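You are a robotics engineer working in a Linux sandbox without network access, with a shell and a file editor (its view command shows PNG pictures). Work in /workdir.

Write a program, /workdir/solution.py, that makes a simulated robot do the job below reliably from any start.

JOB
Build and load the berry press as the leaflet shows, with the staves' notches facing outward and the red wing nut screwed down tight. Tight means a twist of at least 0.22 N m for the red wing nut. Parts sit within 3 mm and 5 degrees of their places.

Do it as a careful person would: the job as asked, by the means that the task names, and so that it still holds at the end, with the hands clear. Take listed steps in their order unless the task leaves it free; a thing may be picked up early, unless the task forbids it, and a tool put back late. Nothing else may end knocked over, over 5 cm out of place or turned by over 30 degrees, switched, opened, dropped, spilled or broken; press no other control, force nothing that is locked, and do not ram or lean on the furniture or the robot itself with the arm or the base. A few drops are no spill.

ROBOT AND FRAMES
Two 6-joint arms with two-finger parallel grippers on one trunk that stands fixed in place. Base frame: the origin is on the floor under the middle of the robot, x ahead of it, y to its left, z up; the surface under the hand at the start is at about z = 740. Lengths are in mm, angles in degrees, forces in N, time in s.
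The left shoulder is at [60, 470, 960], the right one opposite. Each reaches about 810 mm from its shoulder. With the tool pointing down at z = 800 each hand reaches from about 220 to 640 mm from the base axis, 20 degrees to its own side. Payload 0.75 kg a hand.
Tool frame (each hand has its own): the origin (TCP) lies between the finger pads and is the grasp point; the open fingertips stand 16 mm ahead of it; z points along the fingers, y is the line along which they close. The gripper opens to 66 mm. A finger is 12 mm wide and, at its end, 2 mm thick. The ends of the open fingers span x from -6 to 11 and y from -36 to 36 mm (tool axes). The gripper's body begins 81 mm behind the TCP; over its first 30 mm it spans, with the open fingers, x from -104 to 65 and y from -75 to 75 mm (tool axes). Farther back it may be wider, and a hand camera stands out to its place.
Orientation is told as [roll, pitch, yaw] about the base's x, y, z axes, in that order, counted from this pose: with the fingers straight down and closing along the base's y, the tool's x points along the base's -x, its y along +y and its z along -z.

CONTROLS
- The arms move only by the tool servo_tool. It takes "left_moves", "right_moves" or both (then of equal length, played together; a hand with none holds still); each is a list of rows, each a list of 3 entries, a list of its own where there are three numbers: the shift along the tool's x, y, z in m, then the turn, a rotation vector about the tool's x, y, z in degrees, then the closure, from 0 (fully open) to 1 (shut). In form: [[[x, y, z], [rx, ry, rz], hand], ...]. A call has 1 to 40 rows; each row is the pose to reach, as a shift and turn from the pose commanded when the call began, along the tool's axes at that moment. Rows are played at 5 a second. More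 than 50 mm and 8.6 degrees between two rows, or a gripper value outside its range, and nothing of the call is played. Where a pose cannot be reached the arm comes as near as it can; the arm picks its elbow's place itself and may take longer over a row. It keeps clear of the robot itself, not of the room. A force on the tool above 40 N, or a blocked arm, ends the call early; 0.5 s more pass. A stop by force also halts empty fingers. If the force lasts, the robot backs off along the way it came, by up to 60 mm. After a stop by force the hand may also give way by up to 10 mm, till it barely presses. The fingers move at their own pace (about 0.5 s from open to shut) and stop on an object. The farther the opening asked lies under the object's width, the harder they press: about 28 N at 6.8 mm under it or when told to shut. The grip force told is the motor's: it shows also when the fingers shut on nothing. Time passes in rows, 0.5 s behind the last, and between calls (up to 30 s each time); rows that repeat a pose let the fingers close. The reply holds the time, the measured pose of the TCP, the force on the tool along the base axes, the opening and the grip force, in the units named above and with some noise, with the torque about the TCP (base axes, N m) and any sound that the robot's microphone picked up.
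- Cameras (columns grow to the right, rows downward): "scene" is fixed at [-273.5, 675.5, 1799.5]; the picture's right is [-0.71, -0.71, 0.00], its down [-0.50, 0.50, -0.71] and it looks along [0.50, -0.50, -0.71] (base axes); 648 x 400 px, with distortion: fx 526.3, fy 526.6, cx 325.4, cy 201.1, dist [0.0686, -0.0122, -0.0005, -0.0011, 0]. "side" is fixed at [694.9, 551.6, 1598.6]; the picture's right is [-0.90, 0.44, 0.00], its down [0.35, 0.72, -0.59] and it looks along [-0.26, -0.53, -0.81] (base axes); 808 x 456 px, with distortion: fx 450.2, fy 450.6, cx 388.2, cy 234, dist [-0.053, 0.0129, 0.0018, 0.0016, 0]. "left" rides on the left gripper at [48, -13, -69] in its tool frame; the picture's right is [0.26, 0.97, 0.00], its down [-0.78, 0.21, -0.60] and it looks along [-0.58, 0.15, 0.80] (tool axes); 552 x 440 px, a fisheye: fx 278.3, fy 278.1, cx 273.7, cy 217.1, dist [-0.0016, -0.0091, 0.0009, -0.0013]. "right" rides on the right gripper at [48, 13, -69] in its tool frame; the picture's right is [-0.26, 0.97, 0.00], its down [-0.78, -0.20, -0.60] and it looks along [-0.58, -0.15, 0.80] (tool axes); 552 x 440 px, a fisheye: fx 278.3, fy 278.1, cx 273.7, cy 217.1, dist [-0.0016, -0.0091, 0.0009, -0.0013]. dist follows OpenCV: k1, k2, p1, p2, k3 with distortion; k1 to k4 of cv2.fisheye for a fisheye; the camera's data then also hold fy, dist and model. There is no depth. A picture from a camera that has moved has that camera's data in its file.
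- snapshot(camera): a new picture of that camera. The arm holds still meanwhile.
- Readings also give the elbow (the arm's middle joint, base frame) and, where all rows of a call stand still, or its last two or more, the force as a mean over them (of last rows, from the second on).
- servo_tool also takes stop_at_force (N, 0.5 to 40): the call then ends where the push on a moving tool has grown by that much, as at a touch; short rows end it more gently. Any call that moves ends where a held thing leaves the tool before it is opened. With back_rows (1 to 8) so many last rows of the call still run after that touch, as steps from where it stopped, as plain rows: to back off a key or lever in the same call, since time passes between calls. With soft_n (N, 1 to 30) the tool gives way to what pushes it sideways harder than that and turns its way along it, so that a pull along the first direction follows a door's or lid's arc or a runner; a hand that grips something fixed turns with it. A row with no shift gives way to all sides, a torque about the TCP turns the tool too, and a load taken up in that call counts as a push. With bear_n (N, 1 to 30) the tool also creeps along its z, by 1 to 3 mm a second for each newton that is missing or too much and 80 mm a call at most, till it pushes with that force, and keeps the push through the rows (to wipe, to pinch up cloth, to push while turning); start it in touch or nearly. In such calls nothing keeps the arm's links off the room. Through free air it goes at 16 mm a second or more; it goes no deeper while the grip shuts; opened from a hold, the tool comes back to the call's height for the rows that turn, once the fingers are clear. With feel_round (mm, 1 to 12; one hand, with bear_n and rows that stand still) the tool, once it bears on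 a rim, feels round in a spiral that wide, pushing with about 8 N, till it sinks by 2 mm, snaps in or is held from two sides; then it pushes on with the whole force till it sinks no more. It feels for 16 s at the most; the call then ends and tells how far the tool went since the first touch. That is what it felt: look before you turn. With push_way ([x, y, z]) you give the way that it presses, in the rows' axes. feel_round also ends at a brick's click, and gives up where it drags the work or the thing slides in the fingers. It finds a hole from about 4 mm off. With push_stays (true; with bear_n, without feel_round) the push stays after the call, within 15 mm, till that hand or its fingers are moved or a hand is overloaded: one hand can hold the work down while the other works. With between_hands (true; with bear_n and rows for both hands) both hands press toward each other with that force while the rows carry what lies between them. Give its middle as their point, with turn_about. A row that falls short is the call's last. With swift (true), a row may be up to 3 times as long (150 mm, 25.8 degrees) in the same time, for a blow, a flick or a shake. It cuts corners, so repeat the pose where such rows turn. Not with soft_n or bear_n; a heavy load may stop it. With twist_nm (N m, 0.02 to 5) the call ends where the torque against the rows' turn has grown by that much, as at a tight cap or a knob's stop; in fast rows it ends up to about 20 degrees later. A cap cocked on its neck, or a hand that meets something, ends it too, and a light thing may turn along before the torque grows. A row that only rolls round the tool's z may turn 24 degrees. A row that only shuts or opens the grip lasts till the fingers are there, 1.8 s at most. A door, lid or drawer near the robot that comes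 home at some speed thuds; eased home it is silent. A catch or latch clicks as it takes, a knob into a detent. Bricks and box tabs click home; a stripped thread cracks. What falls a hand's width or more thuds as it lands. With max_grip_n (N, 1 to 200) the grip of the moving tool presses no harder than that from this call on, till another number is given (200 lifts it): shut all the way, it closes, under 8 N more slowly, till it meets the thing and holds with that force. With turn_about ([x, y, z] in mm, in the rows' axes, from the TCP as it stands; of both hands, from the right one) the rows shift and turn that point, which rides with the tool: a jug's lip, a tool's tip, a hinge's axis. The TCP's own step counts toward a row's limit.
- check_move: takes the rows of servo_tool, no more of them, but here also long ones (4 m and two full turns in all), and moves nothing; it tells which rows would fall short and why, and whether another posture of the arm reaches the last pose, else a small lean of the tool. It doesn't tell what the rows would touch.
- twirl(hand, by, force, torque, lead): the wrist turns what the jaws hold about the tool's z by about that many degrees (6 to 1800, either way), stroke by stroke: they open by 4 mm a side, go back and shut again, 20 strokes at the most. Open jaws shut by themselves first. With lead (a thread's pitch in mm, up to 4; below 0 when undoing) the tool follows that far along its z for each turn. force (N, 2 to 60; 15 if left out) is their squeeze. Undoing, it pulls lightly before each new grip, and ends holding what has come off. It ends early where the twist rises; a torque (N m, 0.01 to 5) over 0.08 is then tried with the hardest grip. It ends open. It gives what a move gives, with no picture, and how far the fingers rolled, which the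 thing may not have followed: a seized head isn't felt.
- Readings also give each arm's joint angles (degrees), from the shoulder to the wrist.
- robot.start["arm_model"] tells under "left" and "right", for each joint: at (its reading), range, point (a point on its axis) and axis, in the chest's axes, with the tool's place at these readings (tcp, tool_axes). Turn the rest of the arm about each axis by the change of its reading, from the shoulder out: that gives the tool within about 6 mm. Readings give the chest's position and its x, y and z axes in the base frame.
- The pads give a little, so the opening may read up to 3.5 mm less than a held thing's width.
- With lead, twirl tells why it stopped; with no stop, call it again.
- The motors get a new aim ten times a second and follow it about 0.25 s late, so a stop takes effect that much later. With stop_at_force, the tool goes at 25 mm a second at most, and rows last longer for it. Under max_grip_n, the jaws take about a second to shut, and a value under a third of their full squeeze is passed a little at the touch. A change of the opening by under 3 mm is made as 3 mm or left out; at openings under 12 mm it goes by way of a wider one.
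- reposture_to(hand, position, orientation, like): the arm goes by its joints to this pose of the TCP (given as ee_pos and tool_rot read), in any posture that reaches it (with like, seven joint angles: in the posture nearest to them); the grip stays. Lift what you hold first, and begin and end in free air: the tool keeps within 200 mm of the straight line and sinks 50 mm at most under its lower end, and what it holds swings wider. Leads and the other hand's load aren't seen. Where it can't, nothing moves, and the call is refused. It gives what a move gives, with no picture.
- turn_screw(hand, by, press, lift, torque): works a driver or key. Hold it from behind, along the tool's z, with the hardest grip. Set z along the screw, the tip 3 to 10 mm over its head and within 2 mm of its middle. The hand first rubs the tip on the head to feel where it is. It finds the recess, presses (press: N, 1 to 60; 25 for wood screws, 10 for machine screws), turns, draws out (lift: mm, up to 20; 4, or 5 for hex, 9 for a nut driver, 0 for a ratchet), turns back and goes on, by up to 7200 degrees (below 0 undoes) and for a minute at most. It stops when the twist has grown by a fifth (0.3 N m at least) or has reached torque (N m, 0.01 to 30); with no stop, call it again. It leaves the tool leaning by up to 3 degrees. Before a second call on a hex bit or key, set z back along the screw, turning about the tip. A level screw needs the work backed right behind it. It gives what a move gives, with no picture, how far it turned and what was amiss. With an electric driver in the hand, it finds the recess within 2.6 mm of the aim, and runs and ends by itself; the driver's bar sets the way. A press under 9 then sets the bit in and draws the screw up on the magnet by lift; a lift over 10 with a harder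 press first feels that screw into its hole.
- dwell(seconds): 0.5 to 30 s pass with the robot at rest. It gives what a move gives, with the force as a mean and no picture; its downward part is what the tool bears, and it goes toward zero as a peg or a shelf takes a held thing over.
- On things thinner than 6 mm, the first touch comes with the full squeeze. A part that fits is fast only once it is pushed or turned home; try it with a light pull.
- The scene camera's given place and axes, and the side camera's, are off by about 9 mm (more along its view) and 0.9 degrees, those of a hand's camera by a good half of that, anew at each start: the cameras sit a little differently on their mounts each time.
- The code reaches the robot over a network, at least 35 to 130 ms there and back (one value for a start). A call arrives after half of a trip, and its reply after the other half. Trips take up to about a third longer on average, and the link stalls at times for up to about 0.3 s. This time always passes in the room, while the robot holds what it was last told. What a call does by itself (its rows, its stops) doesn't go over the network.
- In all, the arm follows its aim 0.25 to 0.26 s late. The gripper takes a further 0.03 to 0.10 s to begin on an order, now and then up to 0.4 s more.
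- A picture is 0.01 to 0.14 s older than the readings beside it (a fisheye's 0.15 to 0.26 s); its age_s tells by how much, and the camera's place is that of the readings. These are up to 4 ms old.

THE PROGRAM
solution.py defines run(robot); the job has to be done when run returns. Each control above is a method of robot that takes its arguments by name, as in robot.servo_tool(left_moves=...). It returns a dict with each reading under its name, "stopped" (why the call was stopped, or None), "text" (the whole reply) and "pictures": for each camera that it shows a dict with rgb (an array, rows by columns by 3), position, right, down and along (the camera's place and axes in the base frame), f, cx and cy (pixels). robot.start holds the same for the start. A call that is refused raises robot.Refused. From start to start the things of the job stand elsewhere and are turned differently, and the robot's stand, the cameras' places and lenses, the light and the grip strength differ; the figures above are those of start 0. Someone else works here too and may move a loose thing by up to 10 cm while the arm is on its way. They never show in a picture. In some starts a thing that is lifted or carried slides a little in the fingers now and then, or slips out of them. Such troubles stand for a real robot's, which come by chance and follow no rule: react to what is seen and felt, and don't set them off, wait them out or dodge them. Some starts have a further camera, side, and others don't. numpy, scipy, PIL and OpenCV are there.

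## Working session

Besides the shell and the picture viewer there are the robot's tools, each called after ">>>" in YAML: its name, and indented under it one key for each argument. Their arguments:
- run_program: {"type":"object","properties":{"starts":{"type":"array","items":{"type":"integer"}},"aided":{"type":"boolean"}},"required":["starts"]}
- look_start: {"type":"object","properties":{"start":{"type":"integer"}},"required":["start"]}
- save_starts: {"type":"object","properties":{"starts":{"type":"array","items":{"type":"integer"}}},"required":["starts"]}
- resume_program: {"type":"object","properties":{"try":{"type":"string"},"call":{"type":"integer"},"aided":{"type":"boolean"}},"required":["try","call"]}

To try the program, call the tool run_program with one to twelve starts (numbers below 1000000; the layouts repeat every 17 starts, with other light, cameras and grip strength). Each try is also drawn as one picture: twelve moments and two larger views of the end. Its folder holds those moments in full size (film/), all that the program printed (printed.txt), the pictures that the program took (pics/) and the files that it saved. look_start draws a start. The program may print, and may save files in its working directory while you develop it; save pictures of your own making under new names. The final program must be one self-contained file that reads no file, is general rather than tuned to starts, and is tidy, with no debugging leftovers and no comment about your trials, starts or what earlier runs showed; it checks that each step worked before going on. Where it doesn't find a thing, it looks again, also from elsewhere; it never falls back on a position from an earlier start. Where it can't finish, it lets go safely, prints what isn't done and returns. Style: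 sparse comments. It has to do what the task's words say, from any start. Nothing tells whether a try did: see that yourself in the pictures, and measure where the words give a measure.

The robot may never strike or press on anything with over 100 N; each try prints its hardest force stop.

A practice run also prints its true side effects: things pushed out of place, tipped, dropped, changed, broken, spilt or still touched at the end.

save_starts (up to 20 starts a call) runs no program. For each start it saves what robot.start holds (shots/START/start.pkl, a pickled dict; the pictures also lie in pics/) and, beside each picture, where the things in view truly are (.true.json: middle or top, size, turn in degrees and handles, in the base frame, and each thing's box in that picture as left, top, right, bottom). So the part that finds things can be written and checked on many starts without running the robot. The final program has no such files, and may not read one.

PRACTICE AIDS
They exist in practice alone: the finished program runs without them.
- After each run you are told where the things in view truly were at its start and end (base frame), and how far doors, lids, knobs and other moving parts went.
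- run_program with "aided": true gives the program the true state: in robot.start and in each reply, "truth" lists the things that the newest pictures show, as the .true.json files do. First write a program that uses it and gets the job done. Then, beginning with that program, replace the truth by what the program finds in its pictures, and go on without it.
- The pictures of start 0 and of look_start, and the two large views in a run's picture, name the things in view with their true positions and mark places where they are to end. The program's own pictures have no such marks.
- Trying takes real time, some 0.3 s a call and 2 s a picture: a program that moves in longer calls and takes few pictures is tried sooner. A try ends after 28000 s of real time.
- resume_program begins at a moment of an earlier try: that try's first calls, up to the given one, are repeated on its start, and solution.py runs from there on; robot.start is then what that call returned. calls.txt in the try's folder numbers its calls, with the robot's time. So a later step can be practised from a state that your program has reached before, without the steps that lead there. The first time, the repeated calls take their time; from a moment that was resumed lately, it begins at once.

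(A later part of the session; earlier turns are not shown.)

```bash
cd /workdir && for s in 109 110 112 114; do echo == $s; awk '/RESULT staves/{f=1} f' runs/033_start$s/log.txt | grep -E "RESULT|TESTDROP|RIGHT|study pulp|gripped|SNAG|STOPPED|DRAG|sight pulp|^\S+ \S+ move" | awk '/RESULT pulp/{n++} {print} n==2{exit}' | cut -c1-190; done
```

```text
== 109
[535 921] RESULT staves None
[539 930] sight pulp bag score 0.79 merit 0.67 [-2.   0.6 -0.   0.   0.   0.5] [ 0.   1.2  4.1 -0.1 -0.1 -0. ]
[542 935] gripped 37.40 36.50 21.90 [ 0.5  0.4 -0.1  0.  -0.1  0.1]
[545 941] TESTDROP 8
[565 968] study pulp bag [ 279.5 -112.1  744. ] 5 0.78 0.34 574.79 [ 294.8 -102.   752.8] lean 89 TRUE [ 2.8 -1.  -6.2] tilt 90
[565 968] RIGHT pulp bag cost 9.6 204 30.00
[565 968] move right 329 lean 23 [312.1 -76.3 759.1] [ 334.4 -133.4  754.4] False
[567 975] sight pulp bag score 0.72 merit 0.52 [ 0.   1.  -3.5 -1.7  1.   0.9] [ 0.3  0.4  0.9 -0.   0.1 -0. ]
[571 982] gripped 61.60 62 22.40 [-0.5 -0.6 -0.  -0.   0.  -0.1]
[595 1019] study pulp bag [ 274.4 -131.5  744. ] 5 0.74 0.17 590.85 [ 290.2 -128.2  757. ] lean 94 TRUE [ 3.2 -1.2 -2. ] tilt 90
[595 1019] RIGHT pulp bag cost 15.4 101 90.00
[595 1019] move right 243 lean 14 [ 319.1 -139.1  761.5] [ 366.4 -211.   759.1] False
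[597 1027] sight pulp bag score 0.77 merit 0.60 [ 0.6  0.  -4.   2.3 -2.5 -0.6] [-0.1 -0.3  1.  -0.1 -0.1  0. ]
[601 1033] gripped 61.60 62 22.10 [ 0.5  1.3 -0.8 -0.1  0.  -0.2]
[625 1068] study pulp bag [ 370.1 -192.1  744. ] 5 0.76 0.47 560.41 [ 368.2 -178.6  754. ] lean 83 TRUE [ 3.2 -2.6 -5. ] tilt 90
[625 1068] RIGHT pulp bag cost 9.3 268 30.00
[625 1068] move right 270 lean 25 [ 368.4 -147.8  757.3] [ 341.5 -116.2  754.4] False
[627 1075] sight pulp bag score 0.69 merit 0.58 [ 0.6  0.5 -4.2 -0.5 -2.2  1.2] [ 0.3  0.2  1.1 -0.  -0.1 -0. ]
[630 1080] gripped 63.00 62 22.00 [ 1.3  1.2 -0.1  0.1 -0.2 -0.1]
[644 1103] RESULT pulp bag lean 89 -> 0 moves 3
[646 1106] sight pulp bag score 0.70 merit 0.54 [ 0.4 -0.9 -0.   0.  -0.   0. ] [0.4 0.  2.1 0.6 0.1 0. ]
[649 1111] gripped 37.40 36.50 22.60 [ 0.8  0.6  1.   0.1 -0.2 -0. ]
[673 1147] study pulp bag [ 422.  -181.2  744. ] 5 0.79 0.40 558.45 [ 421.  -182.6  765.5] lean 3 TRUE [ 3.  -1.6 -5.5] tilt 0
[673 1147] RIGHT pulp bag cost 1.0 526 0.00
[673 1147] move right 11 lean 3 [ 422.2 -183.2  740.8] [ 406.1 -199.8  740. ] False
[675 1155] sight pulp bag score 0.76 merit 0.57 [ 1.   1.  -2.4 -1.3 -2.3  0. ] [-0.2  0.6  0.6  0.1 -0.1 -0. ]
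[679 1161] gripped 37.40 36.50 22.60 [-0.3  0.6 -1.2  0.   0.2  0.4]
[687 1174] RESULT pulp bag lean 3 -> 0 moves 1
== 110
[651 1141] RESULT staves FAIL Unfinished('no way was found to move the stave')
[654 1152] sight pulp bag score 0.65 merit 0.51 [ 0.2  0.4 -0.  -0.  -0.   0. ] [-0.4 -0.3  3.1 -0.2  0.2 -0. ]
[659 1159] gripped 37.20 36.50 23.60 [-0.5 -0.9 -0.3 -0.2  0.1  0.1]
[662 1166] TESTDROP 10
[682 1193] study pulp bag [ 449.7 -240.8  744. ] 5 0.78 0.30 484.59 [ 497.5 -249.8  766. ] lean 4 TRUE [ 6.5  6.2 -5. ] tilt 0
[682 1193] RIGHT pulp bag cost 1.1 528 0.00
[682 1193] move right 0 lean 4 [ 498.2 -247.9  742.4] [ 425.1 -240.2  740. ] False
[684 1199] sight pulp bag score 0.68 merit 0.49 [-0.7 -0.6 -4.5 -1.3 -2.1  1.1] [-0.3  0.3  1.1 -0.1  0.1 -0. ]
[689 1207] gripped 37.50 36.50 23.70 [ 0.7 -0.2 -0.3 -0.  -0.2  0.1]
[697 1220] RESULT pulp bag lean 4 -> 0 moves 1
[699 1223] sight pulp bag score 0.73 merit 0.60 [-1.4  0.2 -0.   0.  -0.   0.3] [-0.1 -0.6  3.3  0.   0.  -0. ]
[702 1228] gripped 37.20 36.50 23.30 [ 0.7  0.   0.   0.1 -0.1 -0.1]
[705 1235] TESTDROP 14
[725 1262] study pulp bag [ 460.4 -331.2  744. ] 5 0.81 0.40 534.55 [ 464.8 -332.4  756.2] lean 96 TRUE [ 9.8  7.6 -2.8] tilt 90
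[725 1262] RIGHT pulp bag cost 8.3 312 36.00
[725 1262] move right 266 lean 28 [ 435.2 -323.7  765.9] [ 459.9 -422.6  766. ] False
[727 1269] sight pulp bag score 0.67 merit 0.47 [-2.2 -1.2 -1.9 -0.4  1.4 -0.5] [ 1.  -0.9  1.7  0.1 -0.  -0. ]
[730 1274] STOPPED stopped in row 7 (right hand): the force on the tool passed its limit at 40 N (the readings are from after the stop); the commanded pose is now the measured one
[733 1278] RIGHT pulp bag cost 8.6 315 36.00
[733 1278] move right 234 lean 27 [ 435.8 -325.8  763.7] [ 489.8 -517.4  766. ] False
[736 1285] sight pulp bag score 0.81 merit 0.67 [ 2.9 -1.6 -3.6 -4.8 -0.6 -1.3] [ 0.4 -1.8  0.5 -0.1  0.1 -0.1]
[741 1292] gripped 61.50 62 24.40 [ 0.4 -0.4 -1.   0.1 -0.1 -0.2]
[765 1328] study pulp bag [ 505.8 -477.4  746. ] 5 0.82 0.48 516.07 [ 517.8 -480.4  761.3] lean 80 TRUE [10.8  6.6 -1.7] tilt 101
[765 1328] RIGHT pulp bag cost 8.7 204 36.00
[765 1328] move right 234 lean 32 [ 504.8 -508.   756.3] [ 529.8 -517.4  766. ] False
[767 1336] sight pulp bag score 0.74 merit 0.49 [ 1.3 -0.4 -0.5 -1.8 -0.3 -0.3] [ 0.4 -0.4  0.1 -0.1  0.   0. ]
[770 1341] gripped 61.50 62 23.90 [ 1.4  0.   1.  -0.2 -0.4 -0.1]
[795 1377] study pulp bag [ 547.8 -491.2  744. ] 5 0.82 0.48 505.92 [ 557.5 -489.   764.3] lean 72 TRUE [10.5  8.  -1.7] tilt 111
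[795 1377] RIGHT pulp bag cost 9.1 206 36.00
[795 1377] move right 234 lean 34 [ 540.7 -513.1  756. ] [ 529.8 -537.4  766. ] False
[797 1385] sight pulp bag score 0.78 merit 0.57 [ 0.5 -0.5 -1.  -2.6 -0.3 -0.6] [ 0.1 -0.3  0.3 -0.1  0.1  0. ]
[800 1390] gripped 61.50 62 24.20 [-0.2 -0.4  1.1 -0.2 -0.1 -0. ]
[825 1425] study pulp bag [ 542.8 -503.5  744. ] 5 0.81 0.43 515.31 [ 561.1 -504.5  757.3] lean 91 TRUE [11.1  7.5 -1.7] tilt 90
[825 1425] RIGHT pulp bag cost 9.1 209 36.00
[825 1425] move right 230 lean 29 [ 543.2 -529.8  759.8] [ 509.1 -528.8  766. ] False
[827 1433] sight pulp bag score 0.75 merit 0.51 [ 0.1  0.5 -1.2  0.2  3.5  0.6] [ 0.2  0.2  0.3  0.1  0.1 -0. ]
[830 1438] gripped 61.50 62 24.40 [ 0.6  0.3  0.6 -0.2 -0.2  0.2]
[854 1474] study pulp bag [ 490.1 -475.4  744. ] 5 0.80 0.50 542.29 [ 503.1 -492.8  756.4] lean 93 TRUE [10.1  5.2 -2.6] tilt 90
[854 1474] RESULT pulp bag lean 96 -> 93 moves 4
== 112
[625 1067] RESULT staves None
[628 1074] sight pulp bag score 0.71 merit 0.53 [ 0.2  0.1 -0.  -0.  -0.   0.3] [-0.5 -0.   3.7 -0.1  0.2 -0. ]
[633 1081] gripped 37.20 36.50 32.30 [-0.3 -0.2  0.3  0.1 -0.7  0.1]
[636 1086] TESTDROP 5
[656 1112] study pulp bag [ 342.4 -187.6  744. ] 5 0.71 0.27 598.75 [ 331.6 -173.4  759.4] lean 83 TRUE [ 0.6  3.6 -5.6] tilt 83
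[656 1112] RIGHT pulp bag cost inf 0 False
[656 1112] DRAG FREE pulp bag 21.60 right [ 332.3 -173.1  779.3] [-22.5  39.    0. ]
[658 1120] sight pulp bag score 0.73 merit 0.55 [-0.9 -0.2  3.2  2.1 -0.4 -0.6] [-1.1  0.8  3.8 -0.2 -0.  -0. ]
[681 1154] study pulp bag [ 316.5 -142.3  744. ] 5 0.73 0.24 598.06 [ 326.1 -136.2  756.9] lean 86 TRUE [ 0.1  4.8 -8.1] tilt 83
[681 1154] RIGHT pulp bag cost 15.9 104 90.00
[681 1154] move right 268 lean 7 [ 354.3 -148.9  758.1] [ 346.4 -111.   759.1] False
[683 1161] sight pulp bag score 0.73 merit 0.56 [-3.2 -4.4  1.1  2.6  0.9  1.7] [ 1.2 -1.2  0.2 -0.1 -0.2  0. ]
[689 1170] gripped 61.30 62 31.90 [-0.2 -0.7  0.4 -0.2  0.1 -0.2]
[703 1189] RESULT pulp bag lean 83 -> 0 moves 2
[705 1192] sight pulp bag score 0.70 merit 0.47 [-21.2  -4.4  -0.   -0.    0.   -2.6] [ 1.6 -9.5  3.2 -0.3 -0.2  0. ]
[707 1194] sight pulp bag score 0.75 merit 0.55 [-8.3 -1.8 -0.   0.  -0.  -0.1] [ 0.5 -3.7  5.5  0.  -0.   0. ]
[712 1202] gripped 37.20 36.50 32.10 [-1.  -0.8 -0.6 -0.2  0.1 -0. ]
[736 1236] study pulp bag [524.6 -73.9 744. ] 5 0.70 0.43 632.33 [528.  -87.9 753.1] lean 88 TRUE [ 3.   4.1 -5.9] tilt 90
[736 1236] RIGHT pulp bag cost 9.0 206 30.00
[736 1236] move right 329 lean 21 [ 551.1 -108.6  759.2] [ 453.  -568.   754.4] False
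[738 1244] sight pulp bag score 0.71 merit 0.55 [ 1.2 -0.5 -4.7 -1.2 -1.9 -1. ] [-0.5 -0.3  1.2 -0.   0.1  0. ]
[742 1250] gripped 61.30 62 31.90 [ 0.7 -1.  -0.4 -0.1 -0.2 -0. ]
[756 1272] RESULT pulp bag lean 88 -> 0 moves 1
== 114
[734 1217] RESULT staves None
[737 1224] sight pulp bag score 0.70 merit 0.56 [-0.4  0.4 -0.  -0.   0.   0.7] [-0.2  0.   3.  -0.   0.2 -0. ]
[741 1230] gripped 37.20 36.50 32.60 [ 0.7  0.7  0.5  0.1 -0.3  0.2]
[744 1237] TESTDROP 12
[764 1263] study pulp bag [ 391.4 -295.6  746. ] 5 0.72 0.31 615.12 [ 390.7 -295.6  751.1] lean 86 TRUE [ 5.7 -1.6 -7.9] tilt 90
[764 1263] RIGHT pulp bag cost 9.5 208 30.00
[764 1263] move right 241 lean 38 [ 420.4 -304.1  758.4] [ 472.4 -273.4  754.4] False
[766 1270] sight pulp bag score 0.65 merit 0.42 [-0.4  0.6 -5.6 -2.2  0.5 -1.2] [0.3 0.1 1.4 0.1 0.1 0. ]
[770 1276] gripped 61.70 62 33.00 [ 1.1 -0.1 -0.   0.  -0.2 -0.2]
[794 1310] study pulp bag [ 362.4 -329.4  746. ] 5 0.74 0.33 585.47 [ 359.  -327.3  748.7] lean 85 TRUE [  6.   -1.3 -10.3] tilt 90
[794 1310] RIGHT pulp bag cost 9.0 203 30.00
[794 1310] move right 270 lean 21 [ 388.4 -317.9  758.1] [ 497.8 -308.   754.4] False
[796 1316] sight pulp bag score 0.64 merit 0.42 [-1.8 -0.7 -5.1 -1.3  0.5  0.3] [-0.5  0.7  1.3 -0.   0.1 -0. ]
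[800 1322] gripped 62.20 62 32.90 [-1.8 -0.5  0.3 -0.1  0.1  0. ]
[824 1356] study pulp bag [ 495.8 -268.   746. ] 5 0.71 0.50 640.53 [ 493.7 -266.3  750.4] lean 85 TRUE [ 8.7 -3.3 -8.6] tilt 90
[824 1356] RIGHT pulp bag cost 10.3 180 30.00
[824 1356] move right 299 lean 23 [ 479.7 -238.8  757.9] [ 531.  -332.   754.4] False
[826 1363] sight pulp bag score 0.68 merit 0.50 [ 0.9 -0.4 -3.4 -2.5 -1.   0. ] [ 0.5  0.   0.8 -0.1 -0.1 -0. ]
[829 1368] gripped 61.70 62 33.20 [ 1.6 -0.8 -0.7 -0.1 -0.  -0. ]
[853 1402] study pulp bag [ 533.  -391.6  744. ] 5 0.74 0.48 583.20 [ 536.1 -378.1  750.3] lean 84 TRUE [ 8.1 -3.1 -8.7] tilt 90
[853 1402] RIGHT pulp bag cost 10.8 210 30.00
[853 1402] move right 342 lean 23 [ 524.5 -349.5  757.7] [ 528.2 -344.8  754.4] False
[855 1410] sight pulp bag score 0.41 merit 0.19 [  3.5   0.8 -14.7  -2.7  -1.2  -0.5] [ 1.3  0.9  3.7 -0.1 -0.  -0. ]
[855 1410] RIGHT pulp bag cost 12.0 203 30.00
[855 1410] move right 342 lean 24 [ 521.7 -351.5  744.4] [ 528.2 -344.8  754.4] False
[857 1412] sight pulp bag score 0.81 merit 0.58 [ 0.9  0.9  0.6 -0.2  0.1  0.9] [ 0.2  0.5 -0.1  0.  -0.  -0. ]
[862 1420] gripped 61.40 62 32.40 [-1.1 -0.5  0.1  0.2  0.1 -0.2]
[886 1454] study pulp bag [ 517.7 -258.6  744. ] 5 0.72 0.39 585.51 [ 531.  -247.4  753.3] lean 87 TRUE [ 9.  -4.4 -6.7] tilt 90
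[886 1454] RESULT pulp bag lean 86 -> 87 moves 4
[888 1460] sight pulp bag score 0.75 merit 0.66 [-0.6  0.3 -0.  -0.   0.   0.7] [-0.1 -0.3  4.6 -0.1 -0.1 -0. ]
[891 1465] gripped 37.20 36.50 32.80 [ 0.5  0.3 -0.6  0.1  0.  -0.1]
[894 1471] TESTDROP 8
[914 1498] study pulp bag [ 451.  -297.7  744. ] 5 0.75 0.36 545.68 [ 451.4 -297.3  763.1] lean 2 TRUE [ 8.4 -2.3 -7.9] tilt 0
[914 1498] RIGHT pulp bag cost 1.2 532 0.00
[914 1498] move right 11 lean 2 [ 452.2 -297.7  741. ] [ 464.6 -319.8  740. ] False
[916 1505] sight pulp bag score 0.76 merit 0.61 [-0.1  0.4 -6.1 -2.7  2.   0.5] [-0.2  0.   1.5 -0.1 -0.1 -0. ]
[919 1510] gripped 37.20 36.50 32.60 [ 0.1  0.  -0.5 -0.1  0.1 -0.1]
[927 1524] RESULT pulp bag lean 2 -> 0 moves 1
```

```bash
cd /workdir && for s in 109 110 111 112 114; do echo == $s; awk '{print} /RESULT staves/{exit}' runs/033_start$s/log.txt | grep -E "RESULT|TESTDROP|RIGHT|study|SNAG|STOPPED|DRAG|LOST|AMISS|SHORT" | sed 's/the force on the tool passed its limit//; s/(the readings are from after the stop); the commanded pose is now the measured one//' | cut -c1-170; done; grep -h -B6 STOPPED runs/033_start11[24]/log.txt | cut -c1-170
```

```text
== 109
[104 203] TESTDROP 8
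[108 210] LOST stave [455.1  87.9 748. ]
[167 310] TESTDROP 13
[171 318] LOST stave [479.2 195.5 748. ]
[224 408] TESTDROP 7
[228 415] LOST stave [483.2 226.9 748. ]
[248 447] LOST stave [511.3 248.2 748. ]
[264 469] study stave [501.5 259.9 748. ] 5 0.66 0.34 1220.54 [506.8 268.6 807.2] lean 14 TRUE [ 6.8 -2.4 -1.8] tilt 14
[280 494] study stave [457.2 110.9 746. ] 5 0.63 0.25 1060.17 [468.1 122.3 757.4] lean 92 TRUE [ 6.1 -3.7 -2.6] tilt 82
[296 520] study stave [513.2 241.5 754.8] 5 0.74 0.24 729.28 [516.7 249.  792.5] lean 13 TRUE [ 7.7 -2.  -3.5] tilt 12
[312 547] study stave [441.1 259.9 764.8] 5 0.69 0.13 1009.39 [405.7 217.  757.7] lean 104 TRUE [ 5.7 -3.  -0.3] tilt 102
[389 669] RIGHT stave cost 15.2 105 90.00
[403 698] RIGHT stave cost 15.7 102 90.00
[416 724] RIGHT stave cost 6.7 209 0.00
[437 760] LOST stave [485. 520. 740.]
[453 781] study stave [500.5 539.4 748. ] 5 0.76 0.44 1146.81 [530.5 565.  742.3] lean 92 TRUE [ 8.5 -2.  -4.7] tilt 90
[453 781] RIGHT stave cost 7.8 208 0.00
[497 855] RIGHT stave cost 7.2 211 0.00
[535 921] RESULT staves None
== 110
[91 174] TESTDROP 13
[96 181] seated stave score 0.06 [  -6.8    3.     0.     0.1 -111. ] AMISS 
[99 188] LOST stave [506.  170.7 790. ]
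[115 212] study stave [567.  227.1 748. ] 5 0.77 0.41 859.66 [640.9 242.3 751.5] lean 92 TRUE [ 1.9 11.3 -2.5] tilt 90
[117 222] LOST stave [547.5 379.9 748. ]
[169 318] TESTDROP 13
[173 324] LOST stave [525.9 205.1 748. ]
[189 345] study stave [559.9 257.1 746. ] 5 0.73 0.16 1078.09 [542.1 279.5 767.2] lean 92 TRUE [-0.9  8.5 -1.8] tilt 90
[246 441] TESTDROP 9
[250 447] LOST stave [534.1 226.1 748. ]
[266 468] study stave [494.8 265.  748. ] 5 0.72 0.26 706.61 [516.8 232.9 744.9] lean 90 TRUE [ 0.8  5.9 -2.1] tilt 90
[266 468] RIGHT stave cost inf 0 False
[287 506] RIGHT stave cost inf 0 False
[303 528] study stave [551.5 383.9 754.8] 5 0.54 0.18 1059.13 [552.8 384.7 766.7] lean 94 TRUE [3.8 6.7 4.7] tilt 90
[303 528] RIGHT stave cost inf 0 False
[303 528] RIGHT stave cost 10.1 212 0.00
[317 555] RIGHT stave cost inf 0 False
[317 555] RIGHT stave cost 7.9 216 0.00
[320 563] RIGHT stave cost inf 0 False
[320 563] RIGHT stave cost 8.2 207 0.00
[322 568] LOST stave [568.7 240.2 768.5]
[338 592] study stave [560.7 274.2 754.8] 5 0.76 0.23 1148.11 [563.9 289.4 757.3] lean 90 TRUE [-0.1  8.4 -4.7] tilt 90
[338 592] RIGHT stave cost inf 0 False
[338 592] RIGHT stave cost 13.2 104 90.00
[352 619] RIGHT stave cost inf 0 False
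[352 619] RIGHT stave cost inf 0 False
[352 619] RIGHT stave cost 6.4 206 0.00
[367 649] RIGHT stave cost inf 0 False
[386 681] RIGHT stave cost inf 0 False
[386 681] RIGHT stave cost inf 0 False
[386 681] RIGHT stave cost 13.7 205 0.00
[389 688] LOST stave [548.2 342.5 755.3]
[405 711] study stave [552.2 382.5 754.8] 5 0.55 0.22 1205.72 [552.9 381.7 770.2] lean 91 TRUE [-1.1  3.7  8.2] tilt 90
[405 711] RIGHT stave cost inf 0 False
[405 711] RIGHT stave cost 9.7 216 0.00
[420 744] RIGHT stave cost inf 0 False
[436 766] RIGHT stave cost inf 0 False
[439 773] LOST stave [459.8 298.6 740. ]
[455 796] study stave [231.1 126.9 748. ] 5 0.38 -0.00 800.89 [218.   40.6 759.1] lean 90 TRUE [-172.   -74.4  -78.9] tilt 0
[465 814] study stave [409.8 362.6 746. ] 5 0.77 0.33 997.76 [432.5 353.2 753.2] lean 103 TRUE [-0.5  6.2 -4.8] tilt 102
[465 814] RIGHT stave cost inf 0 False
[465 814] RIGHT stave cost 13.8 105 90.00
[481 844] RIGHT stave cost inf 0 False
[481 844] RIGHT stave cost inf 0 False
[481 844] RIGHT stave cost 8.7 206 0.00
[496 874] RIGHT stave cost inf 0 False
[519 909] RIGHT stave cost inf 0 False
[519 909] RIGHT stave cost inf 0 False
[519 909] DRAG FREE stave inf left [516.2 232.3 755.3] [45.  0.  0.]
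[519 909] DRAG FREE stave 29.87 left [563.  289.3 766.3] [ -0. -45.   0.]
[529 929] LOST stave [575.1 241.  759.7]
[545 950] study stave [573.1 257.  746. ] 5 0.72 0.20 1126.73 [570.7 266.8 759.7] lean 81 TRUE [-0.3  8.8 -3.3] tilt 80
[545 950] RIGHT stave cost inf 0 False
[545 950] RIGHT stave cost 11.0 205 0.00
[555 971] RIGHT stave cost inf 0 False
[555 971] RIGHT stave cost 10.5 209 0.00
[558 979] LOST stave [560.  220.8 756.3]
[574 1002] study stave [540.  350.8 754.8] 5 0.36 0.02 850.46 [573.2 272.8 756.4] lean 90 TRUE [25.2 30.8 -4.6] tilt 83
[585 1022] study stave [546.  248.8 746. ] 5 0.58 0.08 863.33 [552.7 252.8 759.6] lean 87 TRUE [ 4.7 10.8 -1.4] tilt 83
[585 1022] RIGHT stave cost inf 0 False
[585 1022] RIGHT stave cost 13.9 210 0.00
[602 1061] RIGHT stave cost inf 0 False
[604 1064] LOST stave [499.8 460.  740. ]
[620 1084] study stave [503.8 524.  746. ] 5 0.75 0.33 1068.08 [504.3 507.8 745. ] lean 91 TRUE [-4.7  7.8 -2. ] tilt 90
[620 1084] RIGHT stave cost inf 0 False
[620 1084] RIGHT stave cost 8.2 211 0.00
[635 1114] RIGHT stave cost inf 0 False
[651 1141] RIGHT stave cost inf 0 False
[651 1141] DRAG FREE stave inf left [516.2 232.3 755.3] [45.  0.  0.]
[651 1141] RESULT staves FAIL Unfinished('no way was found to move the stave')
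== 111
[87 168] TESTDROP 4
[91 174] LOST stave [590.3 462.  748. ]
[150 270] TESTDROP 5
[154 277] LOST stave [534.3 244.  748. ]
[170 297] study stave [578.3 490.7 748. ] 5 0.73 0.25 1213.81 [577.1 494.4 789. ] lean 0 TRUE [ 9.1  3.4 -6. ] tilt 0
[221 388] TESTDROP 11
[225 394] LOST stave [496.  194.2 748. ]
[241 415] study stave [444.8 259.1 748. ] 5 0.67 0.32 1075.69 [478.7 273.3 755. ] lean 92 TRUE [10.7  1.3 -6. ] tilt 90
[241 415] RIGHT stave cost 16.0 107 90.00
[336 569] study stave [443.1 268.6 748. ] 5 0.78 0.46 950.77 [480.3 265.  745.8] lean 89 TRUE [ 9.3 -1.  -1.2] tilt 90
[336 569] RIGHT stave cost 14.8 110 90.00
[350 597] RIGHT stave cost 7.2 211 0.00
[381 650] RIGHT stave cost 6.7 206 0.00
[412 706] RESULT staves None
== 112
[78 148] STOPPED stopped in row 3 (left hand):  at 40 N 
[117 213] TESTDROP 9
[121 220] LOST stave [453.6 126.5 748. ]
[138 244] study stave [ 222.5 -118.8  748. ] 5 0.25 -0.22 711.22 [220.2  33.4 755.4] lean 94 TRUE [-184.8  -12.6  -82.6] tilt 0
[149 268] study stave [499.6 118.5 746. ] 5 0.77 0.27 1086.09 [510.  106.3 742.7] lean 90 TRUE [ 4.   1.3 -4.3] tilt 90
[198 357] TESTDROP 13
[202 363] LOST stave [432.6 118.8 748. ]
[218 384] study stave [467.6 121.1 748. ] 5 0.66 0.22 947.22 [486.3  84.8 751.4] lean 89 TRUE [ 3.3  1.8 -2.6] tilt 90
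[218 384] RIGHT stave cost inf 0 False
[233 415] SNAGGED (1.675929999779883, 1.0316887924429918)
[249 436] RIGHT stave cost inf 0 False
[272 473] RIGHT stave cost inf 0 False
[283 491] TESTDROP 7
[287 497] LOST stave [501.5 180.6 748. ]
[287 497] RIGHT stave cost inf 0 False
[318 538] RIGHT stave cost inf 0 False
[339 573] RIGHT stave cost inf 0 False
[356 598] study stave [231.4  43.1 748. ] 5 0.44 0.04 931.15 [219.9 -26.1 754. ] lean 91 TRUE [-83.1 -81.1 -84. ] tilt 0
[366 616] study stave [577.5 238.6 746. ] 5 0.67 0.51 1052.14 [591.3 235.2 757.7] lean 103 TRUE [-3.7  5.2 -2.3] tilt 107
[366 616] RIGHT stave cost inf 0 False
[366 616] RIGHT stave cost 13.6 105 90.00
[380 645] RIGHT stave cost inf 0 False
[380 645] RIGHT stave cost 17.2 102 90.00
[398 676] RIGHT stave cost 18.1 103 90.00
[400 683] RIGHT stave cost 12.7 308 0.00
[416 714] RIGHT stave cost 13.5 314 0.00
[432 738] RIGHT stave cost 15.8 308 0.00
[452 766] RIGHT stave cost 13.3 312 0.00
[476 805] RIGHT stave cost 20.9 210 90.00
[479 816] RIGHT stave cost 18.4 107 90.00
[481 821] RIGHT stave cost inf 0 False
[481 821] RIGHT stave cost 6.7 216 0.00
[495 850] RIGHT stave cost inf 0 False
[522 888] RIGHT stave cost inf 0 False
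[522 888] RIGHT stave cost 7.2 205 0.00
[537 917] RIGHT stave cost inf 0 False
[555 946] RIGHT stave cost inf 0 False
[555 946] DRAG FREE stave 12.40 left [494.8  91.8 749.7] [22.5 39.   0. ]
[564 964] LOST stave [520.3 135.5 738.1]
[580 986] study stave [506.3 133.5 746. ] 5 0.80 0.41 1034.76 [512.  114.  745.1] lean 89 TRUE [ 3.   2.  -1.9] tilt 90
[580 986] RIGHT stave cost 12.7 110 90.00
[594 1015] RIGHT stave cost 7.0 214 0.00
[625 1067] RESULT staves None
== 114
[60 123] STOPPED stopped in row 3 (left hand):  at 40 N 
[109 196] TESTDROP 13
[113 202] LOST stave [474.9 124.2 748. ]
[129 223] study stave [452.1 238.4 748. ] 5 0.77 0.52 1113.40 [471.9 211.5 742.1] lean 90 TRUE [14.9 -2.5 -4.9] tilt 90
[180 318] TESTDROP 9
[184 324] LOST stave [552.5 302.4 748. ]
[209 363] LOST stave [576.5 336.7 748. ]
[229 392] LOST stave [595.7 206.1 748. ]
[231 394] LOST stave [581.1 292.2 748. ]
[259 432] study stave [582.1 339.2 748. ] 5 0.52 0.16 1022.92 [550.4 322.5 775.5] lean 91 TRUE [11.4 -2.5  3.5] tilt 85
[275 458] study stave [593.7 192.1 754.8] 5 0.44 0.17 995.15 [598.9 191.  766.4] lean 90 TRUE [ 17.9  -1.  -10.6] tilt 71
[297 490] study stave [568.5 258.4 754.8] 5 0.63 0.11 771.57 [584.2 246.4 786.1] lean 56 TRUE [10.2 -1.6 -0.9] tilt 54
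[299 496] LOST stave [585.3 337.2 748. ]
[315 519] study stave [586.2 337.1 748. ] 5 0.66 0.30 1073.43 [580.7 340.3 790.3] lean 13 TRUE [13.7  0.3 -5.7] tilt 12
[396 662] LOST stave [591.3 269.7 761.4]
[412 682] study stave [601.3 111.7 746. ] 5 0.77 0.25 768.21 [604.7 122.2 752.7] lean 90 TRUE [12.7 -2.8 -1.3] tilt 90
[440 729] RIGHT stave cost 6.3 309 0.00
[478 793] RIGHT stave cost 6.5 211 0.00
[495 825] LOST stave [459.3 320.  740. ]
[511 845] study stave [451.3 282.  746. ] 5 0.71 0.48 1116.02 [445.6 266.6 752.4] lean 90 TRUE [12.6 -3.4 -1.6] tilt 90
[511 845] RIGHT stave cost 8.1 211 0.00
[513 855] RIGHT stave cost 16.9 106 90.00
[529 888] RIGHT stave cost 8.0 208 0.00
[573 953] RIGHT stave cost 9.4 213 0.00
[611 1016] RIGHT stave cost 9.1 208 0.00
[651 1080] RIGHT stave cost 16.7 101 90.00
[654 1090] LOST stave [606.7 132.1 742.8]
[670 1110] study stave [568.7 292.1 764.8] 5 0.74 0.27 1078.64 [572.6 288.3 764.9] lean 90 TRUE [12.6 -4.7  2.9] tilt 90
[670 1110] RIGHT stave cost 7.9 211 0.00
[672 1118] RIGHT stave cost 6.9 209 0.00
[689 1149] RIGHT stave cost 9.0 211 0.00
[734 1217] RESULT staves None
[72 141] drag [-65.2 109.1  -1.4  -2.4  -1.8  -3.1] [ 4.  19.8 -7.7] 7.60 [-7.1 -0.6 16.3]
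[73 142] drag [-64.8 108.6  -1.6  -1.3  -0.8  -3.2] [ 7.3 14.3 -2.6] 7.10 [-9.8  2.8 12. ]
[74 143] drag [-64.6 108.3  -1.7  -0.4   0.   -3.1] [10.4  9.  -0.4] 7.10 [-13.1   5.9   5.2]
[75 144] drag [-64.5 108.   -1.6   0.4   0.7  -2.7] [13.4  4.   3.1] 7.10 [-16.1  13.6   8.1]
[76 146] drag [-64.2 107.8  -1.7   1.2   1.4  -2.3] [16.1 -0.7  6.6] 7.30 [-20.9  18.3   7.8]
[77 147] drag [-63.8 107.6  -2.    2.1   2.2  -1.9] [18.4 -5.3  8. ] 7.60 [-24.   20.1   3.2]
[78 148] STOPPED stopped in row 3 (left hand): the force on the tool passed its limit at 40 N (the readings are from after the stop); the commanded pose is now the measur
--
[54 114] drag [-63.4  62.4  -1.1  -3.2  -2.6   2.2] [-21.2  10.1 -14.3] 6.70 [ 20.3 -18.3  -0.1]
[55 116] drag [-63.2  61.8  -1.4  -2.1  -1.8   2.1] [-14.5   4.9  -9.1] 6.50 [ 0.1  6.5 20.2]
[56 117] drag [-63.1  61.2  -2.   -0.7  -0.8   1.9] [-8.   0.3 -3.5] 6.20 [-4.5 12.2 18.2]
[57 118] drag [-63.   60.7  -2.1   0.3   0.2   2.1] [-1.5 -3.8  1.4] 6.20 [-8.8 14.3 10.5]
[58 120] drag [-62.8  60.3  -2.6   1.3   1.    1.8] [ 4.8 -7.6  5.3] 6.20 [-12.2  21.    7.8]
[59 121] drag [-62.8  59.9  -2.9   2.5   1.9   1.6] [ 11.  -10.8   8.4] 6.70 [-20.   25.    6.6]
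[60 123] STOPPED stopped in row 3 (left hand): the force on the tool passed its limit at 40 N (the readings are from after the stop); the commanded pose is now the measur
```

```bash
cd /workdir && grep -h " study " runs/03[23]_start*/log.txt | python3 -c "
import sys,re
for l in sys.stdin:
    m=re.match(r'\[\d+ \d+\] study ([a-z ]+) \[.*?\] (\d) (\S+) (\S+) (\S+) \[(.*?)\] lean (\d+) ?(.*)',l)
    if m and (float(m[4])<0.12 or float(m[3])<0.5): print(m[1],m[2],m[3],m[4],m[5],m[6],m[7],m[8])
"
```

```text
hoop 5 0.10 -0.29 1803.16 569.4 244.7 756.4 8 TRUE [115.4  22.7 -30.6] tilt 26
stave 5 0.57 0.09 1176.43 458.  355.9 745.1 90 TRUE [ 4.  -4.1 -5.9] tilt 90
stave 5 0.56 0.08 1058.04 457.  354.6 751.7 90 TRUE [ 3.  -5.4  0.7] tilt 90
stave 5 0.46 -0.08 733.42 588.2  18.3 753.6 105 TRUE [226.2 -22.7 -84.4] tilt 0
stave 5 0.54 0.00 511.70 301.2 -25.2 842.4 30 TRUE [-17.8  -5.2   4.4] tilt 0
stave 5 0.53 0.00 483.61 337.9  59.8 855.7 66 TRUE [-11.1 -18.2  17.7] tilt 0
stave 5 0.41 -0.12 899.81  452.9 -427.6  759.  102 TRUE [ 133.9 -407.6  -79. ] tilt 0
stave 5 0.06 -0.30 554.19  506.2 -276.8  787.  41 TRUE [ 187.2 -256.8  -51. ] tilt 0
stave 5 0.56 0.01 396.72 266.2  -3.6 844.3 166 TRUE [18.2 -5.6  6.3] tilt 0
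stave 2 0.45 0.01 235.95  222.8 -486.6  753.7 100 TRUE [ -57.2 -466.6  -84.3] tilt 0
stave 5 0.40 -0.13 825.79 326.6 -30.8 744.  122 TRUE [-123.4 -118.8  -94. ] tilt 0
stave 5 0.46 0.16 1152.14 597.2 287.3 768.9 89 TRUE [ 4.2 -2.7  6.9] tilt 90
stave 5 0.49 0.17 1126.60 598.  286.8 766.9 108 TRUE [ 5.  -3.2  4.9] tilt 90
stave 5 0.31 0.26 1089.72 466.8 109.3 754.6 94 TRUE [-3.2 14.3  7.6] tilt 90
half board 5 0.39 0.06 997.71 603.4 192.1 757.9 120 TRUE [339.4 730.1  -2.1] tilt 0
half board 5 0.40 0.10 961.32 604.5 235.9 754.2 122 TRUE [340.5 773.9  -5.8] tilt 0
plate 5 0.50 0.03 1196.09  611.6 -223.6  750.2 1 
plate 5 0.29 0.23 516.58 665.7 -79.9 755.  146 
plate 4 0.37 0.14 451.01 657.  -27.6 774.9 69 
plate 5 0.19 0.16 772.68 686.3  52.  779.5 128 
plate 5 0.22 0.19 511.78 685.2  49.4 779.4 150 
plate 5 0.53 0.06 1201.40 545.6 -95.6 751.5 0 
plate 5 0.23 0.12 356.45 721.8 -60.7 829.2 90 
plate 5 0.37 0.10 445.77 745.7   4.4 788.1 164 
plate 5 0.27 0.13 731.02 736.3 -56.2 794.  128 
plate 5 0.40 0.10 556.11 749.2 181.3 785.9 97 
hoop 5 0.20 -0.19 1373.68 469.3 278.7 762.8 14 TRUE [ 52.3 -24.3 -19.2] tilt 28
hoop 5 0.07 -0.13 1739.30 495.1 360.8 742.4 2 TRUE [ 78.1  57.8 -39.6] tilt 28
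hoop 5 0.49 0.00 476.01 434.7 171.8 793.4 172 TRUE [  17.7 -131.2   11.4] tilt 28
hoop 5 0.41 0.07 851.58 382.3 146.6 796.6 44 
hoop 5 0.43 0.04 923.62 401.9 138.8 800.  132 
plate 5 0.54 0.10 1203.42  562.4 -442.6  751.4 1 
stave 5 0.38 -0.00 800.89 218.   40.6 759.1 90 TRUE [-172.   -74.4  -78.9] tilt 0
stave 5 0.36 0.02 850.46 573.2 272.8 756.4 90 TRUE [25.2 30.8 -4.6] tilt 83
stave 5 0.58 0.08 863.33 552.7 252.8 759.6 87 TRUE [ 4.7 10.8 -1.4] tilt 83
stave 5 0.25 -0.22 711.22 220.2  33.4 755.4 94 TRUE [-184.8  -12.6  -82.6] tilt 0
stave 5 0.44 0.04 931.15 219.9 -26.1 754.  91 TRUE [-83.1 -81.1 -84. ] tilt 0
stave 5 0.44 0.17 995.15 598.9 191.  766.4 90 TRUE [ 17.9  -1.  -10.6] tilt 71
stave 5 0.63 0.11 771.57 584.2 246.4 786.1 56 TRUE [10.2 -1.6 -0.9] tilt 54
```

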